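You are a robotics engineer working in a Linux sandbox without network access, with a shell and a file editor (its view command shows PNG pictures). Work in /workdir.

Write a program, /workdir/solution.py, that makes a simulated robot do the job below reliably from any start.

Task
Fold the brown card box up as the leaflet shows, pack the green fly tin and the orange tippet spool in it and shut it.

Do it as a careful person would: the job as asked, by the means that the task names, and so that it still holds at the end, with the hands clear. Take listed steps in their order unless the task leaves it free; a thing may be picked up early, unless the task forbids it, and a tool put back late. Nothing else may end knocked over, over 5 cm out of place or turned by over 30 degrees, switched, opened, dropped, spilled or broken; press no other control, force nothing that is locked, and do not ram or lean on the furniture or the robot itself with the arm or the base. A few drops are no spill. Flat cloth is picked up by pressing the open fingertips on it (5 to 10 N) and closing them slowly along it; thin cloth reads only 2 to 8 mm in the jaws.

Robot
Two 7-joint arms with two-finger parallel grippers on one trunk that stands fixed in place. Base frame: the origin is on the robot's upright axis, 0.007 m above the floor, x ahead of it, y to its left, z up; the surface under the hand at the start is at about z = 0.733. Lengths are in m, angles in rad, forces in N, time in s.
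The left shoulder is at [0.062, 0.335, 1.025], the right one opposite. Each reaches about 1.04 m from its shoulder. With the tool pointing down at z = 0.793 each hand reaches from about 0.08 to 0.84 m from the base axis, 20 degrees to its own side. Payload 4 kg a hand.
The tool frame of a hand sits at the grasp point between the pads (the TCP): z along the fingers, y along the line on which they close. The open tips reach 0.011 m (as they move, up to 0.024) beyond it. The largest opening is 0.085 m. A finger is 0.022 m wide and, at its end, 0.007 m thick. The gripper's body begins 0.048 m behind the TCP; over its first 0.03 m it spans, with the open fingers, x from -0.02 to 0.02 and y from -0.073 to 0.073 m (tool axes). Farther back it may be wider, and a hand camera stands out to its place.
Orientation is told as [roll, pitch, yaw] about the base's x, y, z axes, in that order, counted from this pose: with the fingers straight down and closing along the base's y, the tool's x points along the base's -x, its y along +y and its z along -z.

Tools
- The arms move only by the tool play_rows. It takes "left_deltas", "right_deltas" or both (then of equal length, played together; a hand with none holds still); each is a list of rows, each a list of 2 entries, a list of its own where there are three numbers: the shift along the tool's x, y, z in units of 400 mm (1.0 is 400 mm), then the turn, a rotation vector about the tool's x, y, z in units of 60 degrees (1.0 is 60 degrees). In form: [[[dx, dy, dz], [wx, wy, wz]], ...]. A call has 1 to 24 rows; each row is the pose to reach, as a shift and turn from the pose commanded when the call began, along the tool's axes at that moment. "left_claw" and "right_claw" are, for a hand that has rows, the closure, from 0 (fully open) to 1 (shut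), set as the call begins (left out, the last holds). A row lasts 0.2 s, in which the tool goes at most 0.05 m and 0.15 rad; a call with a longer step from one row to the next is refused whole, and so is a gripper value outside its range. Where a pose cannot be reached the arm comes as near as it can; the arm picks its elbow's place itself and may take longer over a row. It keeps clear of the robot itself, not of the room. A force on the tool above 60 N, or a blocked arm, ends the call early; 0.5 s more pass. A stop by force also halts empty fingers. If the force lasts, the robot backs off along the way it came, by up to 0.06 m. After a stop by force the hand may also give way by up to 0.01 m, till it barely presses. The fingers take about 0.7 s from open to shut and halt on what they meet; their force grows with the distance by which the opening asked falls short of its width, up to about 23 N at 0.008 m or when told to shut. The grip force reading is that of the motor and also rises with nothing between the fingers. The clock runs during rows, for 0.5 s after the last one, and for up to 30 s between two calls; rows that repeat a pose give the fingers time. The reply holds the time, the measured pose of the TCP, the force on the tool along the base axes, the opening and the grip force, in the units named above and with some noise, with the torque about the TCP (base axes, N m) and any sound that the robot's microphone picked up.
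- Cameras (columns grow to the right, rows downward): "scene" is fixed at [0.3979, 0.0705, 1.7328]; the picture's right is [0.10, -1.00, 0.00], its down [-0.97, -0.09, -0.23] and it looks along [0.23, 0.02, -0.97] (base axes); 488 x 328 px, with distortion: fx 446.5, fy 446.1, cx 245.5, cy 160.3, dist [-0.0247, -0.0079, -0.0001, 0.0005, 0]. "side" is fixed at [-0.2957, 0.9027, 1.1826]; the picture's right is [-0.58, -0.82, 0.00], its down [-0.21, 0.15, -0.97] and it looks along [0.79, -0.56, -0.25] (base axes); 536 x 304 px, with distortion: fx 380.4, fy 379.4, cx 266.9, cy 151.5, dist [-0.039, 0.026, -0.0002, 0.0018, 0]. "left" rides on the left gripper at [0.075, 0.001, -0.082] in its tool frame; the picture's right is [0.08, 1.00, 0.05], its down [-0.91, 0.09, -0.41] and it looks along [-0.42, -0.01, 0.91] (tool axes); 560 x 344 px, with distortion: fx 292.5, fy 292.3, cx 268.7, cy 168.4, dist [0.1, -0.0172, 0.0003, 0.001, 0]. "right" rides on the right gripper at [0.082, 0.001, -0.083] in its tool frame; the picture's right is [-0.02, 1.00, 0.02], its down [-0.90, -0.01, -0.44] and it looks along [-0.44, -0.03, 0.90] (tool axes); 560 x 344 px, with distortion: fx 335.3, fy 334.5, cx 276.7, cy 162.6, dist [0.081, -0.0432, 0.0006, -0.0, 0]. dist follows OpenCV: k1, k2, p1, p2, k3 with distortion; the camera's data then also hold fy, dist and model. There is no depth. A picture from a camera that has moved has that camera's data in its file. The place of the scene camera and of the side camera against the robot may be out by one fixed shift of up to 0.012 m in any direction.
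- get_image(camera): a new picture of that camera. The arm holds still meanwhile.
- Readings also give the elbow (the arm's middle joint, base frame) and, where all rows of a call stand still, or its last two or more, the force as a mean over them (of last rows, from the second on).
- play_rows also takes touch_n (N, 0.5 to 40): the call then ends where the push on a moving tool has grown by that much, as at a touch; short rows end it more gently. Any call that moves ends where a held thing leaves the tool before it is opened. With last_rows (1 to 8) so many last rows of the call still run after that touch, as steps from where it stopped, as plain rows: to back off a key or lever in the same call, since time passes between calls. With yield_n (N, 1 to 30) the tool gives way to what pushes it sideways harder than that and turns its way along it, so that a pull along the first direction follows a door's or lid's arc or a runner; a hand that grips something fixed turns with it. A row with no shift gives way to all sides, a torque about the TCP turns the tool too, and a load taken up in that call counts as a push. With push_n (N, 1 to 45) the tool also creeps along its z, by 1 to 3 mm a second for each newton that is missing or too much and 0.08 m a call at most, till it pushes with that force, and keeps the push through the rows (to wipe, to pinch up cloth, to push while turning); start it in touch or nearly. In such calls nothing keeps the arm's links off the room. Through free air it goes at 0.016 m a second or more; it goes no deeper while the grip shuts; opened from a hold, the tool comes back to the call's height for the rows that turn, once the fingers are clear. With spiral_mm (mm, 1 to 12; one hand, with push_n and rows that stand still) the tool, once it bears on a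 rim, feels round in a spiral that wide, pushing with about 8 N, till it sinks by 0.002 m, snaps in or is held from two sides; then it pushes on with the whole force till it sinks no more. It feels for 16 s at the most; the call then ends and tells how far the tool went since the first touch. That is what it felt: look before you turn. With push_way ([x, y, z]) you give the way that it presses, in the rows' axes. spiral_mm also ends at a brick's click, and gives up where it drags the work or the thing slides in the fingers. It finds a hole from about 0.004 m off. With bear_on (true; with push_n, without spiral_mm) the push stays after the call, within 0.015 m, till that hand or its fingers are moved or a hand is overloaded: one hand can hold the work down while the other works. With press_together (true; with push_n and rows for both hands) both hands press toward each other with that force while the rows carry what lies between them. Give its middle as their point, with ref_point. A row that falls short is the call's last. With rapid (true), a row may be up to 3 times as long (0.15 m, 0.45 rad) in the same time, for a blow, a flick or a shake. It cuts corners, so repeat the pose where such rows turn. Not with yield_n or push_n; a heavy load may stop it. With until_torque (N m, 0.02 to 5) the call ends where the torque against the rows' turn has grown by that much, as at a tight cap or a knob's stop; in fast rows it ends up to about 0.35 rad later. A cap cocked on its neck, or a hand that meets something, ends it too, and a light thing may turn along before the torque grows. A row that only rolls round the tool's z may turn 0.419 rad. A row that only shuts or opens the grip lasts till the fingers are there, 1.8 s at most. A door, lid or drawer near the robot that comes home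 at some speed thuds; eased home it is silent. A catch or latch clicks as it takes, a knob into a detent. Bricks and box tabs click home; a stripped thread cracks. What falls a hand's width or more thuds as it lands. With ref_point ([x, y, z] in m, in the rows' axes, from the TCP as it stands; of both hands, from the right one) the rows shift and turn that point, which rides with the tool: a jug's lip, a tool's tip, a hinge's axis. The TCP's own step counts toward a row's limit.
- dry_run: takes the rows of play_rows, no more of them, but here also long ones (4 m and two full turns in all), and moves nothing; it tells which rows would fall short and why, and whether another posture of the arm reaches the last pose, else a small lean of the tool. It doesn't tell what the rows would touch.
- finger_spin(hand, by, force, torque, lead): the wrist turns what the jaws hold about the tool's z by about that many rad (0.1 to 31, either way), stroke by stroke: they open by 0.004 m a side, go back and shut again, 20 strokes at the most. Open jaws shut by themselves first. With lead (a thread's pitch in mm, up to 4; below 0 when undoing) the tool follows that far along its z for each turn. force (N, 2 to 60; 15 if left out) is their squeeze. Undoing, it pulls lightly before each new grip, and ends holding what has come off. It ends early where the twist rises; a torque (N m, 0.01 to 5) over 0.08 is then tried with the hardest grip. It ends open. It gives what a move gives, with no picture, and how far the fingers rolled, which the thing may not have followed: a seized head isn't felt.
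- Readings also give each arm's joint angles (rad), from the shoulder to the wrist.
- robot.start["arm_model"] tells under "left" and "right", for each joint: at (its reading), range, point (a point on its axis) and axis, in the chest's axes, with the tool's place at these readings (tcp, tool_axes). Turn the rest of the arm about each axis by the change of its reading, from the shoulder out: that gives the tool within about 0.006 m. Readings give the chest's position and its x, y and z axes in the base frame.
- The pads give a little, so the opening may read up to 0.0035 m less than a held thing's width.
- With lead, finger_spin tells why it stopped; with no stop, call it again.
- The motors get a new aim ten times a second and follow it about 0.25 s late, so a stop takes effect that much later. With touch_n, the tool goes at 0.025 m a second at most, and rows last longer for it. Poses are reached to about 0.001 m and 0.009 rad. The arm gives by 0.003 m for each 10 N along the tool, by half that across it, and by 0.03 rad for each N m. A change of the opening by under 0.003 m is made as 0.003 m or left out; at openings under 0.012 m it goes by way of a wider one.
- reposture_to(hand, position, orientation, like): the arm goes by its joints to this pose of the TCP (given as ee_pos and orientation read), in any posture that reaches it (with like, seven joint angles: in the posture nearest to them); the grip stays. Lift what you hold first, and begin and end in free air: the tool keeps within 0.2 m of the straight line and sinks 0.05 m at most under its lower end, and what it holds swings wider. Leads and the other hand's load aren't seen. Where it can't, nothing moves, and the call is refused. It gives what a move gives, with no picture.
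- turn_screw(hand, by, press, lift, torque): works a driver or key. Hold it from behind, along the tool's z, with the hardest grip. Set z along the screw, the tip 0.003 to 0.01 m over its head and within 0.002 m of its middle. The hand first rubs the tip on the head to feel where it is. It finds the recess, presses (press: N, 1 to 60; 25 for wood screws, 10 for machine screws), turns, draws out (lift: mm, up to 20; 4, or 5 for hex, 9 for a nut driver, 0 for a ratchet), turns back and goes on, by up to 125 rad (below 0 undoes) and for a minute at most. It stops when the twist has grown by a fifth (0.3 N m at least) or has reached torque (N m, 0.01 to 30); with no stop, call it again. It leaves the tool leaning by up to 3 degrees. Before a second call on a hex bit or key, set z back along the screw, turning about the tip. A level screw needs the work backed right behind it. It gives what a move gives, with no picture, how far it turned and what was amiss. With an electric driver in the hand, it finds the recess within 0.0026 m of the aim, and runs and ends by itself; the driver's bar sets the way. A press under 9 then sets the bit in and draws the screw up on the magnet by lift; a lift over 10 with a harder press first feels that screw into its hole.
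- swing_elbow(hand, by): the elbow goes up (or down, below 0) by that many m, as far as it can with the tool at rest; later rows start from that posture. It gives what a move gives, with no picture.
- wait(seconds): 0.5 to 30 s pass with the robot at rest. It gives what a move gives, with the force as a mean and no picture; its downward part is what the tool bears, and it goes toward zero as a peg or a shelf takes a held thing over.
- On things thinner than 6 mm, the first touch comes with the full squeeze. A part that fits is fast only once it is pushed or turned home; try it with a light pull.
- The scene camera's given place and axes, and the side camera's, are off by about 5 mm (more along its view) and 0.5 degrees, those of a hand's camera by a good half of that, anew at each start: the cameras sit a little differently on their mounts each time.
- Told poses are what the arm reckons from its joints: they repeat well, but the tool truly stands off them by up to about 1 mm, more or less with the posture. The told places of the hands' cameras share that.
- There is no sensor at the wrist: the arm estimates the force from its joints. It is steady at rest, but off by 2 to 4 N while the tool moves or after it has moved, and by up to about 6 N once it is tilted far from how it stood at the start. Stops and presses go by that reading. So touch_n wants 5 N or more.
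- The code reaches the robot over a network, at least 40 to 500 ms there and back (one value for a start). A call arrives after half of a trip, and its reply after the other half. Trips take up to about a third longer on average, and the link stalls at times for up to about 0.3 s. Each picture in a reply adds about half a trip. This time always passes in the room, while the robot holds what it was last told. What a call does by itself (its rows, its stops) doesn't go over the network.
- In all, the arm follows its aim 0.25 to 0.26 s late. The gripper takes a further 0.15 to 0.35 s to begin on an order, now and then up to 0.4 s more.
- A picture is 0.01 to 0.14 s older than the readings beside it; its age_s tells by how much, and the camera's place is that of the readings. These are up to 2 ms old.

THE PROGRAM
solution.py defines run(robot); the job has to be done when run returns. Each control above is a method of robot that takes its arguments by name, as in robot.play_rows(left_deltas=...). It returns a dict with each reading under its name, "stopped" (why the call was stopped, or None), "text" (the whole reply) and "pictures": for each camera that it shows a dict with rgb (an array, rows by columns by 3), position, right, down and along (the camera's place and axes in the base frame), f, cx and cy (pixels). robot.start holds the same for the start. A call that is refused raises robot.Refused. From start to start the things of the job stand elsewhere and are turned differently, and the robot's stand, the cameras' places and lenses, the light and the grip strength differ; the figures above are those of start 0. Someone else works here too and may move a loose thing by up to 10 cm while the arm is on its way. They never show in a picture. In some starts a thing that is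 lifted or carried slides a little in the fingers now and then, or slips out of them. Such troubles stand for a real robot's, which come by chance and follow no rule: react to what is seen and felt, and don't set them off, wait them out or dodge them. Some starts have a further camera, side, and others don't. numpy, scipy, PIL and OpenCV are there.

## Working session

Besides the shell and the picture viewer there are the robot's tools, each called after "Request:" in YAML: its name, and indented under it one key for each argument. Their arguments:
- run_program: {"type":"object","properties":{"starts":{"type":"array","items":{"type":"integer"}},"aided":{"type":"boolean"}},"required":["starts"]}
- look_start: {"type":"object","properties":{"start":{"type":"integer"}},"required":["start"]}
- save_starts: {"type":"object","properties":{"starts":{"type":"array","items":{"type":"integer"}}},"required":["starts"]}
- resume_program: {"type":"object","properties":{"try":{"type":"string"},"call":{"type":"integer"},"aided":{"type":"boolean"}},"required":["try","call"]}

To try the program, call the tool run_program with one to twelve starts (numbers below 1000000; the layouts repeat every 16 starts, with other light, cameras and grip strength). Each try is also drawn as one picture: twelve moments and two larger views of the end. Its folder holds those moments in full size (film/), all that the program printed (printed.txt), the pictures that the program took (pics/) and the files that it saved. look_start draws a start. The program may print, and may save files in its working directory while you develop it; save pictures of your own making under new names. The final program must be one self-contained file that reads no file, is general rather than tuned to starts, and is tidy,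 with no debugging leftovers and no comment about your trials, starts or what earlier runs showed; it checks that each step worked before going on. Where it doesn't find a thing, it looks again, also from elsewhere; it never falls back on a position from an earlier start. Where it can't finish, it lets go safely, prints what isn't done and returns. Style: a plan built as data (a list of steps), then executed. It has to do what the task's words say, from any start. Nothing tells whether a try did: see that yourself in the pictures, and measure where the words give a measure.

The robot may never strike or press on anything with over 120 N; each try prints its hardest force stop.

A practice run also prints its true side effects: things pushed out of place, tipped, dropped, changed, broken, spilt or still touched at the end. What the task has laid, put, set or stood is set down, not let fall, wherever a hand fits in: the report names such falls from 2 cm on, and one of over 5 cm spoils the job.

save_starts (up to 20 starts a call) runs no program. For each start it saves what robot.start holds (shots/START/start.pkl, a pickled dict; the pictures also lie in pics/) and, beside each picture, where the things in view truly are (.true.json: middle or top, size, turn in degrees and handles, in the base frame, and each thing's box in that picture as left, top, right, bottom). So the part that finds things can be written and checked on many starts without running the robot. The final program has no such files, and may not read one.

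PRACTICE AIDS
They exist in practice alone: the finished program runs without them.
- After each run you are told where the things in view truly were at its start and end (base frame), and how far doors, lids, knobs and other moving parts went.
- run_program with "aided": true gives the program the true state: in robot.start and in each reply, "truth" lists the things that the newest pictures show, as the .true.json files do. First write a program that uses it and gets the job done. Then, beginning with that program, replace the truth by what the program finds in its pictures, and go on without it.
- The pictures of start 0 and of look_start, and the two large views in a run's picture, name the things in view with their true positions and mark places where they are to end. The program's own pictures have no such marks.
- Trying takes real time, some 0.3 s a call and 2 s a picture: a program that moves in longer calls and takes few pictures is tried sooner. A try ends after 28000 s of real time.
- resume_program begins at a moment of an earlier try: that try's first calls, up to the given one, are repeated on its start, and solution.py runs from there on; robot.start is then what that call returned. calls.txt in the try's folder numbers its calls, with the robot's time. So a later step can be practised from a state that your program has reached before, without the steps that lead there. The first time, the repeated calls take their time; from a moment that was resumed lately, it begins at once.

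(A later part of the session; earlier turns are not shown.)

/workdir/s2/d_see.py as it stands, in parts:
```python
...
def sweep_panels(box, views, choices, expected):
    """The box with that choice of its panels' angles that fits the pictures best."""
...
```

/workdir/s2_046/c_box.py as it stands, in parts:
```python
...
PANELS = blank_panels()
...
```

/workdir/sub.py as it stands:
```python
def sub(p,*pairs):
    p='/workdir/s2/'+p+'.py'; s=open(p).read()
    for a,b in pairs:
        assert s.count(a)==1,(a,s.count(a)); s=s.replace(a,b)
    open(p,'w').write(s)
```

```bash
cd /workdir && cat s2/e_table.py s2/f_hands.py s2/z_dev.py tt.py
```

```text
# ---------------------------------------------------------------- the table and the things on it

Kind = namedtuple("Kind", "hue length width round")
Sighting = namedtuple("Sighting", "middle way length width")
THINGS = {"tin": Kind(1, 80, 50, False), "spool": Kind(-1, 53, 53, True)}
THING_HEIGHT = 16.0


def footprint(view, blob, kind, level):
    """The thing that has this blob as its picture when it stands on that level, if shape and size fit."""
    top, foot = (1000 * view.cast(blob, level + height / 1000)[:, :2].astype(np.float32)
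                 for height in (THING_HEIGHT, 2))
    area, shape = (cv2.contourArea(top), top) if kind.round else cv2.intersectConvexConvex(
        cv2.convexHull(top), cv2.convexHull(foot))
    if area < 1000:
        return None
    middle, sides, angle = cv2.minAreaRect(shape)
    length, width = max(sides), min(sides)
    angle += 90 * (sides[0] < sides[1])
    full = np.pi * cv2.minEnclosingCircle(shape)[1] ** 2 if kind.round else length * width
    if area < 0.84 * full or abs(length - kind.length) > 13 or abs(width - kind.width) > 10:
        return None
    return Sighting(vec(*np.divide(middle, 1000), level), vec(cos(angle), sin(angle), 0), length, width)


def find_thing(view, name, level):
    """The blob of the thing's colour, shape and size that stays so over the most colour thresholds."""
    kind, found = THINGS[name], []
    hue = np.nan_to_num(kind.hue * view.tones[..., 2], nan=-1)
    for threshold in np.arange(0.2 if kind.round else -0.1, 0.6, 0.02):
        mask = (hue > threshold).astype(np.uint8)
        if kind.round:
            mask = cv2.medianBlur(mask, 5)
        for blob in cv2.findContours(mask, cv2.RETR_LIST, cv2.CHAIN_APPROX_SIMPLE)[0]:
            if len(blob) > 10 and cv2.contourArea(blob, oriented=True) < -10:
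                found.append(footprint(view, cv2.convexHull(blob)[:, 0], kind, level))
    found = [sighting for sighting in found if sighting]
    groups = [[other for other in found if np.linalg.norm(other.middle - one.middle) < 0.008] for one in found]
    group = max(groups, key=len, default=[])
    return group[len(group) // 2] if len(group) > 2 else None


def radius_of(sighting):
    return np.hypot(sighting.length, 1.6 * (sighting.length - sighting.width)) / 2


def table_edge(view, height):
    """A frame on the line where the grey table top ends toward the robot."""
    warmth = view.from_above(view.tones[..., 0], height)
    step = np.clip(np.nan_to_num(np.roll(warmth, 2, 0) - np.roll(warmth, -2, 0)), -0.15, 0.15)
    step = np.pad(step, ((200, 200), (0, 0)))
    middle = MAP_SHAPE[1] // 2
    rows, columns, slants = np.arange(30, 190), np.arange(-170, 171), np.arange(-35, 35, 0.5)
    scores = np.array([step[200 + rows[:, None] - np.round(columns * tan(slant)).astype(int), middle + columns].sum(1)
                       for slant in slants])
    slant, row = np.unravel_index(scores.argmax(), scores.shape)
    return Frame(cells_to_places((rows[row], middle), height), 90 + slants[slant])


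def clutter(view, box, edge, sightings):
    """Places on the table where anything shows but the plain top, the box and the things to pack."""
    height = box.frame.origin[2]
    tones = cv2.GaussianBlur(view.from_above(view.tones, height), (0, 0), 0.8)
    contrast = np.nan_to_num(np.linalg.norm(np.dstack(np.gradient(tones, axis=(0, 1))), axis=2))
    _, labels, stats, _ = cv2.connectedComponentsWithStats((contrast > 0.022).astype(np.uint8))
    marked = (labels > 0) & (stats[labels, cv2.CC_STAT_AREA] > 100)
    places = cells_to_places(2 * np.argwhere(marked[::2, ::2]), height)
    places = places[edge.local(places)[:, 0] < -20]
    keep = blank_distance(box.frame.local(places)) > 14
    for sighting in sightings:
        keep &= np.linalg.norm(places - sighting.middle, axis=1) > 0.0005 * sighting.length + 0.03
    return places[keep]


def distance_table():
    """Distances from the flat blank in mm, over a grid of 2 mm around its floor's middle."""
    free = np.ones((501, 501), np.uint8)
    for panel in PANELS.values():
        cv2.fillConvexPoly(free, np.round(np.fliplr(panel.outline) / 2 + 250).astype(np.int32), 0)
    return 2 * cv2.distanceTransform(free, cv2.DIST_L2, 5)


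DISTANCES = distance_table()


def blank_distance(points):
    cells = np.clip(np.round(points[..., :2] / 2 + 250).astype(int), 0, 500)
    return DISTANCES[cells[..., 0], cells[..., 1]]


def hands_for(frame):
    """Which hand works at which end of the box."""
    return dict(zip((FRONT, BACK), ("left", "right") if frame.axes[1, 1] < 0 else ("right", "left")))


def drag_path(start, goal, detour, count=12):
    """Frames from start to goal, bowed toward the robot by `detour` (m)."""
    turn = (goal.heading - start.heading + 180) % 360 - 180
    return [Frame(start.origin + share * (goal.origin - start.origin) - vec(detour * sin(180 * share), 0, 0),
                  start.heading + share * turn) for share in np.linspace(0, 1, count + 1)]


def in_the_way(sighting, path, margin=40):
    """Whether the blank would push the thing on this path, or end too near it for the fingers."""
    gaps = [blank_distance(frame.local(sighting.middle)) - radius_of(sighting) for frame in path]
    return gaps[-1] < margin or min(gaps) < min(gaps[0] - 3, 10)


WRIST_RANGE = {FRONT: [(-130, -180, 0), (-25, 85, 0), (132, -182, 0), (0, -345, 0)],
               BACK: [(-133, 130, 0), (-146, 320, 0), (132, 182, 0), (146, 320, 0), (140, 355, 0)]}


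def work_path(frame, edge, obstacles, sightings, shoulders):
    """The way to the best place for folding: on the table, in easy reach and with room for the hands."""
    def room(place):
        return blank_distance(place.local(obstacles)).min(initial=100)

    def place_cost(path):
        goal, clear = path[-1], room(path[-1])
        spans = [1000 * np.linalg.norm((wrist - shoulders[hand])[:2])
                 for end, hand in hands_for(goal).items() for wrist in goal.place(WRIST_RANGE[end])]
        overhang = edge.local(goal.place([(145, -60, 0), (145, 60, 0), (135, 230, 0)]))[:, 0].max()
        excess = vec(max(spans) - 670, 305 - min(spans), overhang - 5, 75 - clear)
        return (np.maximum(0.7 * excess, 0).sum() + np.maximum(10 * (excess - 38), 0).sum()
                + 25 * sum(in_the_way(one, path) for one in sightings)
                + 100 * np.linalg.norm(goal.origin - frame.origin) + 0.5 * abs(goal.heading % 180 - 90))

    def path_cost(path):
        clear = [room(place) for place in path]
        return place_cost(path) + 20 * max(min(clear[0], 20) - min(clear), 0)

    along = edge.heading + 180 * (frame.axes[1, 1] < 0)
    goals = [Frame(edge.place((-inset, side, 0)), along + turn)
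             for inset in range(100, 180, 10) for side in range(-160, 200, 15) for turn in range(-15, 16, 3)]
    goals.sort(key=lambda goal: place_cost([goal]))
    return min((drag_path(frame, goal, detour) for goal in goals[:150] for detour in (0, 0.02, 0.04)), key=path_cost)


# ---------------------------------------------------------------- the hands, in the box's frame

Leg = namedtuple("Leg", "tip attitude speed")
Fold = namedtuple("Fold", "hinge out length attitude opening")


def leaning(end, lean, sideways=0.0):
    """A hand that closes across the box, its body and camera toward its own end."""
    return axes_from(vec(-tan(sideways), -end * tan(lean), -1), vec(0, end, 0))


def lengthwise(end, lean):
    """A hand that closes along the box, leaning toward its own end, its camera away from the robot."""
    return axes_from(leaning(end, lean)[:, 2], vec(-1, 0, 0))


def corner(attitude, way):
    """From the middle of the shut fingertips to their outermost corner or edge along `way`."""
    x, y = attitude[:, 0], attitude[:, 1]
    return 11 * x * np.sign(round(x @ way, 3)) + 7.5 * y * np.sign(round(y @ way, 3))


def low_corner(attitude, out, opening):
    """From the middle of the fingertips to the low corner that pushes against `out`; a pad's, if open."""
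    if not opening:
        return corner(attitude, -UP - 0.05 * out)
    x, y = attitude[:, 0], attitude[:, 1]
    return 11 * x * np.sign(round(-x[2], 3)) + opening / 2 * y * np.sign(y @ out)


def midway(end, y, z, lean, speed=60, ahead=11, attitude=leaning):
    """A leg in the box's middle plane for the point `ahead` of the fingertips' middle, seen from their end."""
    return Leg(vec(0, y + end * ahead * cos(lean), z - ahead * sin(lean)), attitude(end, lean), speed)


class Hands:
    """Moves the middles of the fingertips along legs that are given in a frame on the table."""

    def __init__(self, robot, frame):
        self.arms, self.frame = Arms(robot), frame
        self.held_at = None

    def hand(self, end):
        return hands_for(self.frame)[end]

    def pose(self, end, tip, attitude):
        tool = axes_from(self.frame.axes @ attitude[:, 2], self.frame.axes @ attitude[:, 0])
        return self.frame.place(tip) - tool[:, 2] * tip_reach(self.arms.opening[self.hand(end)]) / 1000, tool

    def stance(self, end, position, tool):
        reach = tip_reach(self.arms.opening[self.hand(end)]) / 1000
        local = self.frame.axes.T @ tool
        return self.frame.local(position + tool[:, 2] * reach), axes_from(local[:, 2], local[:, 0])

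    def tip(self, end):
        return self.stance(end, *self.arms.pose(self.hand(end)))[0]

    def aimed(self, end):
        return self.stance(end, *self.arms.aim[self.hand(end)])

    def force(self, end):
        return self.frame.axes.T @ self.arms.force(self.hand(end))

    def width(self, end):
        return self.arms.width(self.hand(end))

    def shifted(self, end, shift, speed):
        tip, attitude = self.aimed(end)
        return Leg(tip + shift, attitude, speed)

    def over(self, end, tip, attitude, height=90):
        """Legs up, across and down to a place."""
        here, now = self.aimed(end)
        up = [Leg(vec(*here[:2], height), now, 200)] if here[2] < height - 5 else []
        return up + [Leg(vec(*tip[:2], max(height, tip[2])), attitude, 240), Leg(tip, attitude, 160)]

    def move(self, legs, openings=None, **options):
        """Moves one or both hands along their legs, at the legs' speeds in mm/s."""
        openings = {self.hand(end): opening for end, opening in (openings or {}).items()}
        self.arms.opening.update(openings)
        rows = {}
        for end in legs:
            poses = [self.arms.aim[self.hand(end)]]
            for tip, attitude, speed in legs[end]:
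                poses += between(poses[-1], self.pose(end, tip, attitude), min(0.048, speed * 0.0002))
            rows[self.hand(end)] = poses[1:]
        self.arms.play(rows, openings, **options)

    def go(self, end, *legs, opening=None, **options):
        self.move({end: legs}, None if opening is None else {end: opening}, **options)

    def grip(self, end, opening):
        hand = self.hand(end)
        self.arms.opening[hand] = opening
        self.arms.play({hand: [self.arms.aim[hand]]}, {hand: opening})

    def bear(self, wanted, tries=3):
        """Shifts the hands' aims until they feel these forces (NaN: any)."""
        for _ in range(tries):
            excess = {end: np.nan_to_num(self.force(end) - force) for end, force in wanted.items()}
            if max(np.abs(force).max() for force in excess.values()) < 2.0:
                return
            self.move({end: [self.shifted(end, np.clip(force * [0.65, 0.75, 0.5], -9, 9), 25)] * 2
                       for end, force in excess.items()})

    def pressing(self, end, spot, lean=25, depth=11):
        """Legs that press shut fingers on card that lies flat."""
        attitude = leaning(end, lean)
        tip = vec(*spot[:2], CARD) - corner(attitude, -UP)
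        return self.over(end, tip + 8 * UP, attitude) + [Leg(tip + depth * vec(0.2, 0, -1), attitude, 30)]

    def hold(self, end, spot, lean=25):
        """Holds the box down at this spot."""
        self.go(end, *self.pressing(end, spot, lean), opening=0)
        if self.force(end)[2] < 6 or self.tip(end)[2] > 12:
            raise Hitch("the holding fingers are not on flat card")
        self.held_at = self.tip(end)
        self.bear({end: vec(-3, np.nan, 32)}, 1)
        if self.force(end)[2] < 24:
            self.bear({end: vec(-2, np.nan, 32)}, 1)

    def follow(self, end):
        """Shifts the frame by as much as the card has slid with the holding fingers."""
        self.frame = self.frame.moved((self.tip(end) - self.held_at) * [1, 1, 0])

    def letting_go(self, end):
        """Legs that take the load off a pressing hand without dragging the card."""
        return [Leg(self.tip(end) + lift * UP, self.aimed(end)[1], 60) for lift in (1, 10)]

    def hook(self, end, fold, start, stop, push):
        """Presses a fingertip on a panel's cut edge and carries that round the crease by friction."""
        hinge, out, length, attitude, opening = fold
        edge = (hinge + out * length * cos(start) + UP * max(length * sin(start) - 12, 0)
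                - low_corner(attitude, out, opening))
        if start:
            self.go(end, *self.over(end, edge + 12 * out, attitude, 0), opening=opening)
        else:
            self.go(end, *self.over(end, edge - 12 * out + 12 * UP, attitude, 75),
                    Leg(edge - 12 * out - 1.5 * UP, attitude, 25), opening=opening)
            edge[2] = min(self.tip(end)[2] - CARD - 0.2 + 0.5 * out[0], edge[2])
            self.go(end, Leg(edge - 12 * out + 7 * UP, attitude, 60), Leg(edge + 6 * out + 7 * UP, attitude, 60),
                    Leg(edge + 6 * out, attitude, 20))
        self.go(end, Leg(edge - 7 * out, attitude, 25))
        unstrained = Leg(*self.aimed(-end), 10)
        self.bear({end: np.where(out == 0, np.nan, push * out), -end: np.where(out == 0, np.nan, -0.7 * push * out)})
        base = self.aimed(end)[0] - length * (out * cos(start) + UP * sin(start))
        arc = [Leg(base + length * (out * cos(a) + UP * sin(a)), attitude, 40) for a in np.arange(start + 5, stop + 1, 5)]
        self.go(end, *arc[:4])
        self.go(end, *arc[4:8] or arc[-1:])
        self.move({end: arc[8:] or [self.shifted(end, 8 * out, 40)], -end: [unstrained]})
        self.follow(-end)

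    def lift_edge(self, end, fold, start, stop, push):
        """Raises a panel; a flat one is first lifted a little and let go, to get the finger well under its edge."""
        if start < 8:
            self.hook(end, fold, 0, 40, push)
            self.go(end, self.shifted(end, 26 * fold.out - 22 * UP, 60))
            start = 15
        self.hook(end, fold, min(start, stop - 10), stop, push)

    def crease(self, end, fold, angle, dwell):
        """Pushes a raised panel on to this angle and keeps it there while the crease sets."""
        hinge, out, length, attitude, opening = fold
        contact = low_corner(attitude, out, opening) if opening else corner(attitude, -out - 0.05 * UP)
        radius, half = length - 14, CARD / 2
        arc = [Leg(hinge + out * (radius * cos(a) + half * sin(a)) + UP * (half + radius * sin(a) - half * cos(a))
                   - contact, attitude, 70) for a in np.linspace(85, angle, 8)]
        if opening:
            self.grip(end, opening)
        self.go(end, *arc)
        push = UP * cos(angle) - out * sin(angle)
        for _ in range(2):
            self.follow(-end)
            lag = (arc[-1].tip - self.tip(end)) @ push
            self.go(end, self.shifted(end, push * np.clip(1.6 * lag, -2, 10), 40))
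        self.arms.wait(dwell)
        self.go(end, *[leg._replace(speed=130) for leg in arc[::-2]],
                Leg(hinge + out * 25 + UP * (length + 14) - contact, attitude, 130))


import pickle, time, json, sys, traceback
from scipy.spatial import cKDTree
import functools
class DEV: T={}; f=open('log.txt','w'); job=None; n=0; prev={}; t0=time.time(); looks=[]; pics=[]; step=''; err=None
_print=print
def say(*a): _print(*a,file=DEV.f,flush=True)
def print(*a,**k): _print(*a,**k) if k else say('HITCH',*[str(x)[:110] for x in a])
def fmt(v,n=0): return '['+' '.join(f'{x:.{n}f}' for x in v)+']'
def short(k): return ''.join(w[0] for w in k.split()).upper().replace('FW','FWi' if 'wing' in k else 'FW') if ' ' in k else k
def things(r):
    T=r.get('truth') or []
    for t in (T.get('things',[]) if isinstance(T,dict) else T): DEV.T[t['name']]=dict(t,n=DEV.n)
PIV={'back wall':(0,64),'front wall':(0,-64),'right side':(91.5,0),'left side':(-91.5,0)}
def true_box(z=None):
    T=DEV.T;b=T.get('brown card box')
    if not b: return None
    A={k[15:]:t['now'] for k,t in T.items() if 'now' in t and k.startswith('brown')}
    P=[((0,0),b['centre'])]
    for k,t in T.items():
        s=k[15:]
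        if t['n']!=b['n']: continue
        if s in PIV: P.append((PIV[s],t['pivot']))
        if s=='lid flap' and 'back wall' in A and 'lid' in A: P.append(((0,64+55.2*cos(A['back wall'])+118*cos(A['back wall']+A['lid'])),t['pivot']))
        if s=='lid' and 'back wall' in A: P.append(((0,64+55.2*cos(A['back wall'])),t['pivot']))
    a=np.array([p[0] for p in P])/1e3;c=np.array([p[1][:2] for p in P]);a=a[:,0]+1j*a[:,1];c=c[:,0]+1j*c[:,1]
    yaw=np.angle(((c-c.mean())*(a-a.mean()).conj()).sum()+0.003*np.exp(1j*np.radians(b['yaw'])));o=(c-a*np.exp(1j*yaw)).mean()
    near='right' if np.cos(yaw)<0 else 'left'
    A={k.replace('lid ','').replace(near,'near').replace('left','far').replace('right','far'):v for k,v in A.items()}
    return Box(Frame(vec(o.real,o.imag,(b['centre'][2]+sum(b['foot_top_z'])-0.0045)/3 if z is None else z),np.degrees(yaw)+90),A)
def odd_lines(r): return [l for l in r['text'].split('\n') if l and not l.startswith(('left_','right_','chest','clock','stopped')) and 'joints allow' not in l and 'so far' not in l]
def log(r):
    j=DEV.job;keep=j.arms.reading;j.arms.reading=r;f=sys._getframe(2);tag=''
    while f and not tag:
        if f.f_code.co_name not in ('play','go','move','wait','grip','dplay','carry','reposture'): tag=f.f_code.co_name
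        f=f.f_back
    s=''
    for end,c in ((FRONT,'F'),(BACK,'B')):
        now=np.r_[j.frame.place(j.tip(end))*1e3,j.force(end)/2.5,j.width(end)]
        if np.abs(now-DEV.prev.get(c,0)).max()>1:
            DEV.prev[c]=now; s+=f' {c}{fmt(j.tip(end),1)}f{fmt(j.force(end))}'+(f'w{j.width(end):.0f}' if j.width(end)>1 else '')
    b=true_box()
    if b:
        e=np.r_[j.frame.local(b.frame.origin),(b.frame.heading-j.frame.heading+180)%360-180]
        if np.abs(e-DEV.prev.get('e',0)).max()>1.2: DEV.prev['e']=e; s+=' box'+fmt(e,1)
        for k,v in b.angles.items():
            if abs(v-DEV.prev.get(k,0))>1.5: DEV.prev[k]=v; s+=f' {short(k)}={v:.0f}'
        for k in ('green fly tin','orange tippet spool'):
            t=DEV.T.get(k)
            if t and np.abs(np.array(t['centre'])-DEV.prev.get(k,0)).max()>0.0015: DEV.prev[k]=np.array(t['centre']); s+=f" {k.split()[-1]}{fmt(j.frame.local(DEV.prev[k]))}t{t['tilt']}"
    say(f"#{DEV.n} {r.get('clock',0):.0f}s {tag}:{s}",(r['stopped'] or '')[:90],*[l[:150] for l in odd_lines(r)]); j.arms.reading=keep
class Spy:
    def __init__(s,robot): s.r=robot; s.start=robot.start; s.Refused=robot.Refused; things(robot.start)
    def __getattr__(s,name):
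        def call(**k):
            r=getattr(s.r,name)(**k); DEV.n+=1; things(r)
            if name!='get_image': log(r)
            else:
                j=DEV.job;b=true_box();p=dict(r['pictures'][k['camera']]);p['rgb']=cv2.imencode('.png',np.asarray(p['rgb']))[1]
                with open('views.pkl','ab') as f: pickle.dump(dict(n=DEV.n,step=DEV.step,by=sys._getframe(2).f_code.co_name,cam=k['camera'],pic=p,fix=j.fixes[k['camera']].copy(),balls=j.arms.balls(),prior=(j.frame.origin,j.frame.heading,dict(j.angles)),true=b and (b.frame.origin,b.frame.heading,b.angles),T={k:v for k,v in DEV.T.items() if 'brown' not in k}),f)
            return r
        return call
@functools.lru_cache(200)
def hand_cloud(w):
    t=tip_reach(w);P=[]
    def ring(x0,x1,y,z):
        for x in np.linspace(x0,x1,int((x1-x0)/9)+2): P.extend([(x,y,z),(x,-y,z)])
        for v in np.linspace(-y,y,int(2*y/9)+2): P.extend([(x0,v,z),(x1,v,z)])
    for z in np.arange(t,-100,-7):
        y=np.interp(-z,[-t,5-t,35-t,44-t,60,75,100],[w/2+7.5,w/2+13.5,w/2+17,w/2+26,61+w*.14,61+w*.14,40]);x=11 if z>t-40 else 19.5
        ring(-x,x,y,z)
    for z in np.arange(-90,-360,-9):
        r=37.5 if z>-145 else 46
        for a in range(0,360,12): P.append((r*cos(a),r*sin(a),z))
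    for z in np.arange(-82,-121,-9): ring(-53,-32,15,z); ring(40,100,15,max(z,-113))
    for z in (-145,-160): ring(0,70,45,z)
    return np.array(P)/1000
_play=Arms.play
def dplay(arms,rows,openings,**o):
    best=(1e9,0);n=max(map(len,rows.values()))
    for k in range(n):
        P=[rows[h][((k+1)*len(rows[h])-1)//n] if h in rows else arms.pose(h) for h in arms.aim]
        if np.linalg.norm(P[0][0]-P[1][0])>0.22: continue
        C=[hand_cloud(int(arms.opening[h]))@R.T+p for h,(p,R) in zip(arms.aim,P)]
        d=cKDTree(C[0]).query(C[1],distance_upper_bound=0.012)[0];i=d.argmin()
        if d[i]<best[0]: best=(d[i],C[1][i])
    if best[0]<0.005: say(f'   !! hands {best[0]*1e3:.0f} mm apart at {fmt(DEV.job.frame.local(best[1]))} in call {DEV.n+1}')
    return _play(arms,rows,openings,**o)
Arms.play=dplay
_adopt=Job.adopt
def adopt(j,box):
    t=true_box()
    if t:
        say('   seen-true',fmt(np.r_[t.frame.local(box.frame.origin),(box.frame.heading-t.frame.heading+180)%360-180],1),*[f'{short(k)}={v:.0f}/{t.angles[k]:.0f}' for k,v in box.angles.items() if abs(v-t.angles[k])>3])
        if USE_TRUTH: box=true_box(box.frame.origin[2])
    else: say('   seen',fmt(np.r_[j.frame.local(box.frame.origin),(box.frame.heading-j.frame.heading+180)%360-180],1),*[f'{short(k)}={v:.0f}' for k,v in box.angles.items() if abs(v)>3])
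    _adopt(j,box)
Job.adopt=adopt
_track=track_box
def track_box(box,views,changed):
    b=_track(box,views,changed); s=outline_share(b,views)
    if s<0.93: say(f'   !! share {s:.2f}')
    return b
_find=find_thing
def find_thing(view,name,level):
    s=_find(view,name,level);t=[v for k,v in DEV.T.items() if k.endswith(name) and 'goal' not in k]
    say('   found',name,view.camera,s and fmt(np.r_[DEV.job.frame.local(s.middle)[:2],s.length,s.width]),*([fmt(np.r_[DEV.job.frame.local(np.array(t[0]['centre']))[:2],np.array(t[0]['size'][:2])*1e3])] if t else []))
    return s
def plain(x):
    if isinstance(x,Frame): return f'Frame({plain(x.origin)},{float(x.heading)})'
    if isinstance(x,np.ndarray): return f'np.array({np.round(x,7).tolist()})'
    if isinstance(x,Sighting): return 'Sighting'+plain(tuple(x))
    if isinstance(x,dict): return '{'+','.join(f'{k!r}:{plain(v)}' for k,v in x.items())+'}'
    if isinstance(x,(tuple,list)): return '('+''.join(plain(v)+',' for v in x)+')'
    return repr(x.item() if isinstance(x,np.generic) else x)
def run(robot):
    first=0
    if RESUME: robot.start.update(RESUME['start']); DEV.n=RESUME['n']; first=RESUME['step']
    robot=Spy(robot); j=DEV.job=Job(robot)
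    if RESUME: j.__dict__.update(RESUME['job']); j.arms.aim=RESUME['aim']; j.arms.opening=RESUME['opening']
    try:
        for i,step in list(enumerate(PLAN))[first:LAST]:
            DEV.step=step.goal; say(f'== {i} {step.goal} (call {DEV.n})')
            with open('state.txt','a') as f: print(plain(dict(step=i,n=DEV.n,aim=j.arms.aim,opening=j.arms.opening,job={k:v for k,v in j.__dict__.items() if k not in ('arms','robot')},start={k:robot.start[k] for k in ('arm_model','chest position','chest axes')})),file=f)
            if not carry_out(j,step): say('FAILED',step.goal); break
        else: say('DONE')
    except Hitch as e: say('HITCH',e)
    except Exception: say('CRASH',traceback.format_exc()[-900:])
    say('real',round(time.time()-DEV.t0))
from vt import *
import multiprocessing as mp
src=open('s2/h_plan.py').read()
class J:
    def __getattr__(s,k): return k
Job=J(); exec(src); LIM={s.goal:(s.check[-1] if isinstance(s.check[-1],dict) else {}) for s in PLAN}; LIM['inner wall locked']=dict.fromkeys(['front wall','inner wall','wall top'],90); LIM['lid shut']={'back wall':88,'lid':92}; GO=[s.goal for s in PLAN]
def sh(k): return ''.join(w[0] for w in k.split()).upper()+'i'*('wing' in k) if ' ' in k else k
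def one(d):
    EDGE=eval(open(f'runs/{d}/state.txt').readlines()[-1])['job']['edge']; told=set()
    G=looks(d); rng=np.random.default_rng(1); ang={}; out=[]; E=[]; T0=time.process_time(); n=0
    for i,g in enumerate(G):
        r=g[-1]; T=boxof(r['true'],r['prior'][0][2]); V=[viewof(x) for x in g]; [v.keep_to_table(EDGE) for v in V]
        for mode in MODES:
            k=GO.index(r['step'])+(mode=='n')
            if k>=len(GO): continue
            lim=LIM[GO[k]]; F=Frame(*r['prior'][:2])
            if mode=='p': F=T.frame.moved(vec(*rng.uniform(-12,12,2),0),rng.uniform(-5,5))
            b=track_box(Box(F,{**ang,**({'flap':88} if 'lid shut'==GO[k] else {}),**{k:np.mean(v) for k,v in lim.items()}}),V,list(lim)); n+=1
            e=err(T.frame,b); bad={k:f'{v:.0f}/{T.angles[k]:.0f}' for k,v in b.angles.items() if abs(v-T.angles[k])>(4 if k in lim else 7)}; share=outline_share(b,V)
            if mode=='r': ang=b.angles; E.append(np.r_[e,share])
            bad={k:v for k,v in bad.items() if k in lim or k not in told}; told|=set(bad) if mode=='r' else set()
            if bad or np.abs(e[:2]).max()>1.7 or abs(e[3])>0.8 or share<.75: out.append(f"{i}{mode} {GO[k]} {e[[0,1,3]]} s{share:.2f} "+' '.join(sh(k)+'='+v for k,v in bad.items()))
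    return f'{d} mean{np.mean(E,0)} sd{np.std(E,0)} {(time.process_time()-T0)/n:.1f}s\n  '+'\n  '.join(out)
MODES=sys.argv[1]
for s in mp.Pool(2).imap(one,sys.argv[2:]): print(s)
```

```bash
cd /workdir && diff s2_046/d_see.py s2/d_see.py; ls runs | tail -12; cat sub.py; nproc
```

```text
121,124c121,125
<     """The box with those of the given angles of its panels that fit the pictures best."""
<     def merit(choice):
<         return (sum(view.card_under(choice) for view in views) / 25 + outline_score(choice, views, families(choices))
<                 - 0.15 * sum(min(abs(choice.angles[name] - expected[name]), 30) for name in choices))
---
>     """The box with that choice of its panels' angles that fits the pictures best."""
>     def merit(angles):
>         guess = box.folded(angles)
>         return (sum(view.card_under(guess) for view in views) / 25 + outline_score(guess, views, families(angles))
>                 - 0.15 * sum(min(abs(angle - expected[name]), 30) for name, angle in angles.items()))
126c127
<     return max((box.folded(dict(zip(choices, angles))) for angles in product(*choices.values())), key=merit)
---
>     return box.folded(max(choices, key=merit))
197,200c198,204
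<     if len(changed) > 1 and "ear" not in changed[1]:
<         box = sweep_panels(box, views, {name: range(0, 120, 10) for name in changed[:2]}, expected)
<     for name in changed:
<         box = sweep_panels(box, views, {name: np.arange(-45 if "ear" in name else -15, 125, 2.5)}, expected)
---
>     spans = [(-45, 125) if "ear" in name else (-15, 125) for name in changed]
>     if len(changed) > 1:
>         pairs = product(range(0, 110, 6), range(*spans[1], 15))
>         box = sweep_panels(box, views, [{**dict.fromkeys(changed, rest), changed[0]: first} for first, rest in pairs],
>                            expected)
>     for name, span in zip(changed, spans):
>         box = sweep_panels(box, views, [{name: angle} for angle in np.arange(*span, 2.5)], expected)
045_start15
045_start3
045_start4
045_start6
046_start11
046_start13
046_start14
046_start15
046_start16
046_start4
046_start7
046_start8
def sub(p,*pairs):
    p='/workdir/s2/'+p+'.py'; s=open(p).read()
    for a,b in pairs:
        assert s.count(a)==1,(a,s.count(a)); s=s.replace(a,b)
    open(p,'w').write(s)
2
```

```bash
cd /workdir && python3 - <<'E'
from sub import sub
sub('d_see',("""        pairs = product(range(0, 110, 6), range(*spans[1], 15))
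        box = sweep_panels(box, views, [{**dict.fromkeys(changed, rest), changed[0]: first} for first, rest in pairs],
                           expected)
""","""        twins = [name for name in changed if PANELS[name].parent == PANELS[changed[1]].parent]
        pairs = product(range(0, 110, 6), range(*spans[1], 15))
        box = sweep_panels(box, views, [{changed[0]: a, **dict.fromkeys(twins, b)} for a, b in pairs], expected)
"""))
E
./B && time python3 tt.py r 046_start11 046_start13 046_start4 046_start7 2>&1 | cut -c1-150
```

```text
046_start11 mean[ 0.42 -0.01  0.    0.    0.97] sd[0.19 0.36 0.   0.1  0.03] 0.6s
  2r near side up [ 0.7 -0.4 -0.1] s0.92 NFE=-41/-36
  8r front wall up [0.2 0.  0. ] s0.99 WT=1/7 IW=21/9
  9r inner wall locked [0.4 0.5 0.1] s0.99 IW=90/85
046_start13 mean[ 0.22 -0.09  0.   -0.02  1.  ] sd[0.29 0.27 0.   0.07 0.01] 0.6s
  8r inner wall locked [ 0.2 -0.2  0. ] s1.00 IW=90/85
046_start4 mean[ 0.09 -0.03  0.    0.09  0.97] sd[0.24 0.39 0.   0.09 0.03] 0.7s
  5r far back ear in [-0.1 -0.9  0.2] s0.95 FBE=84/88
  8r inner wall locked [ 0. -0. -0.] s0.99 IW=95/85
046_start7 mean[ 0.83 -0.68  0.    0.14  0.99] sd[0.16 0.24 0.   0.08 0.02] 0.7s
  8r inner wall locked [ 0.8 -0.4  0.1] s0.98 IW=98/90
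real	0m25.086s
user	0m47.808s
sys	0m0.885s
```

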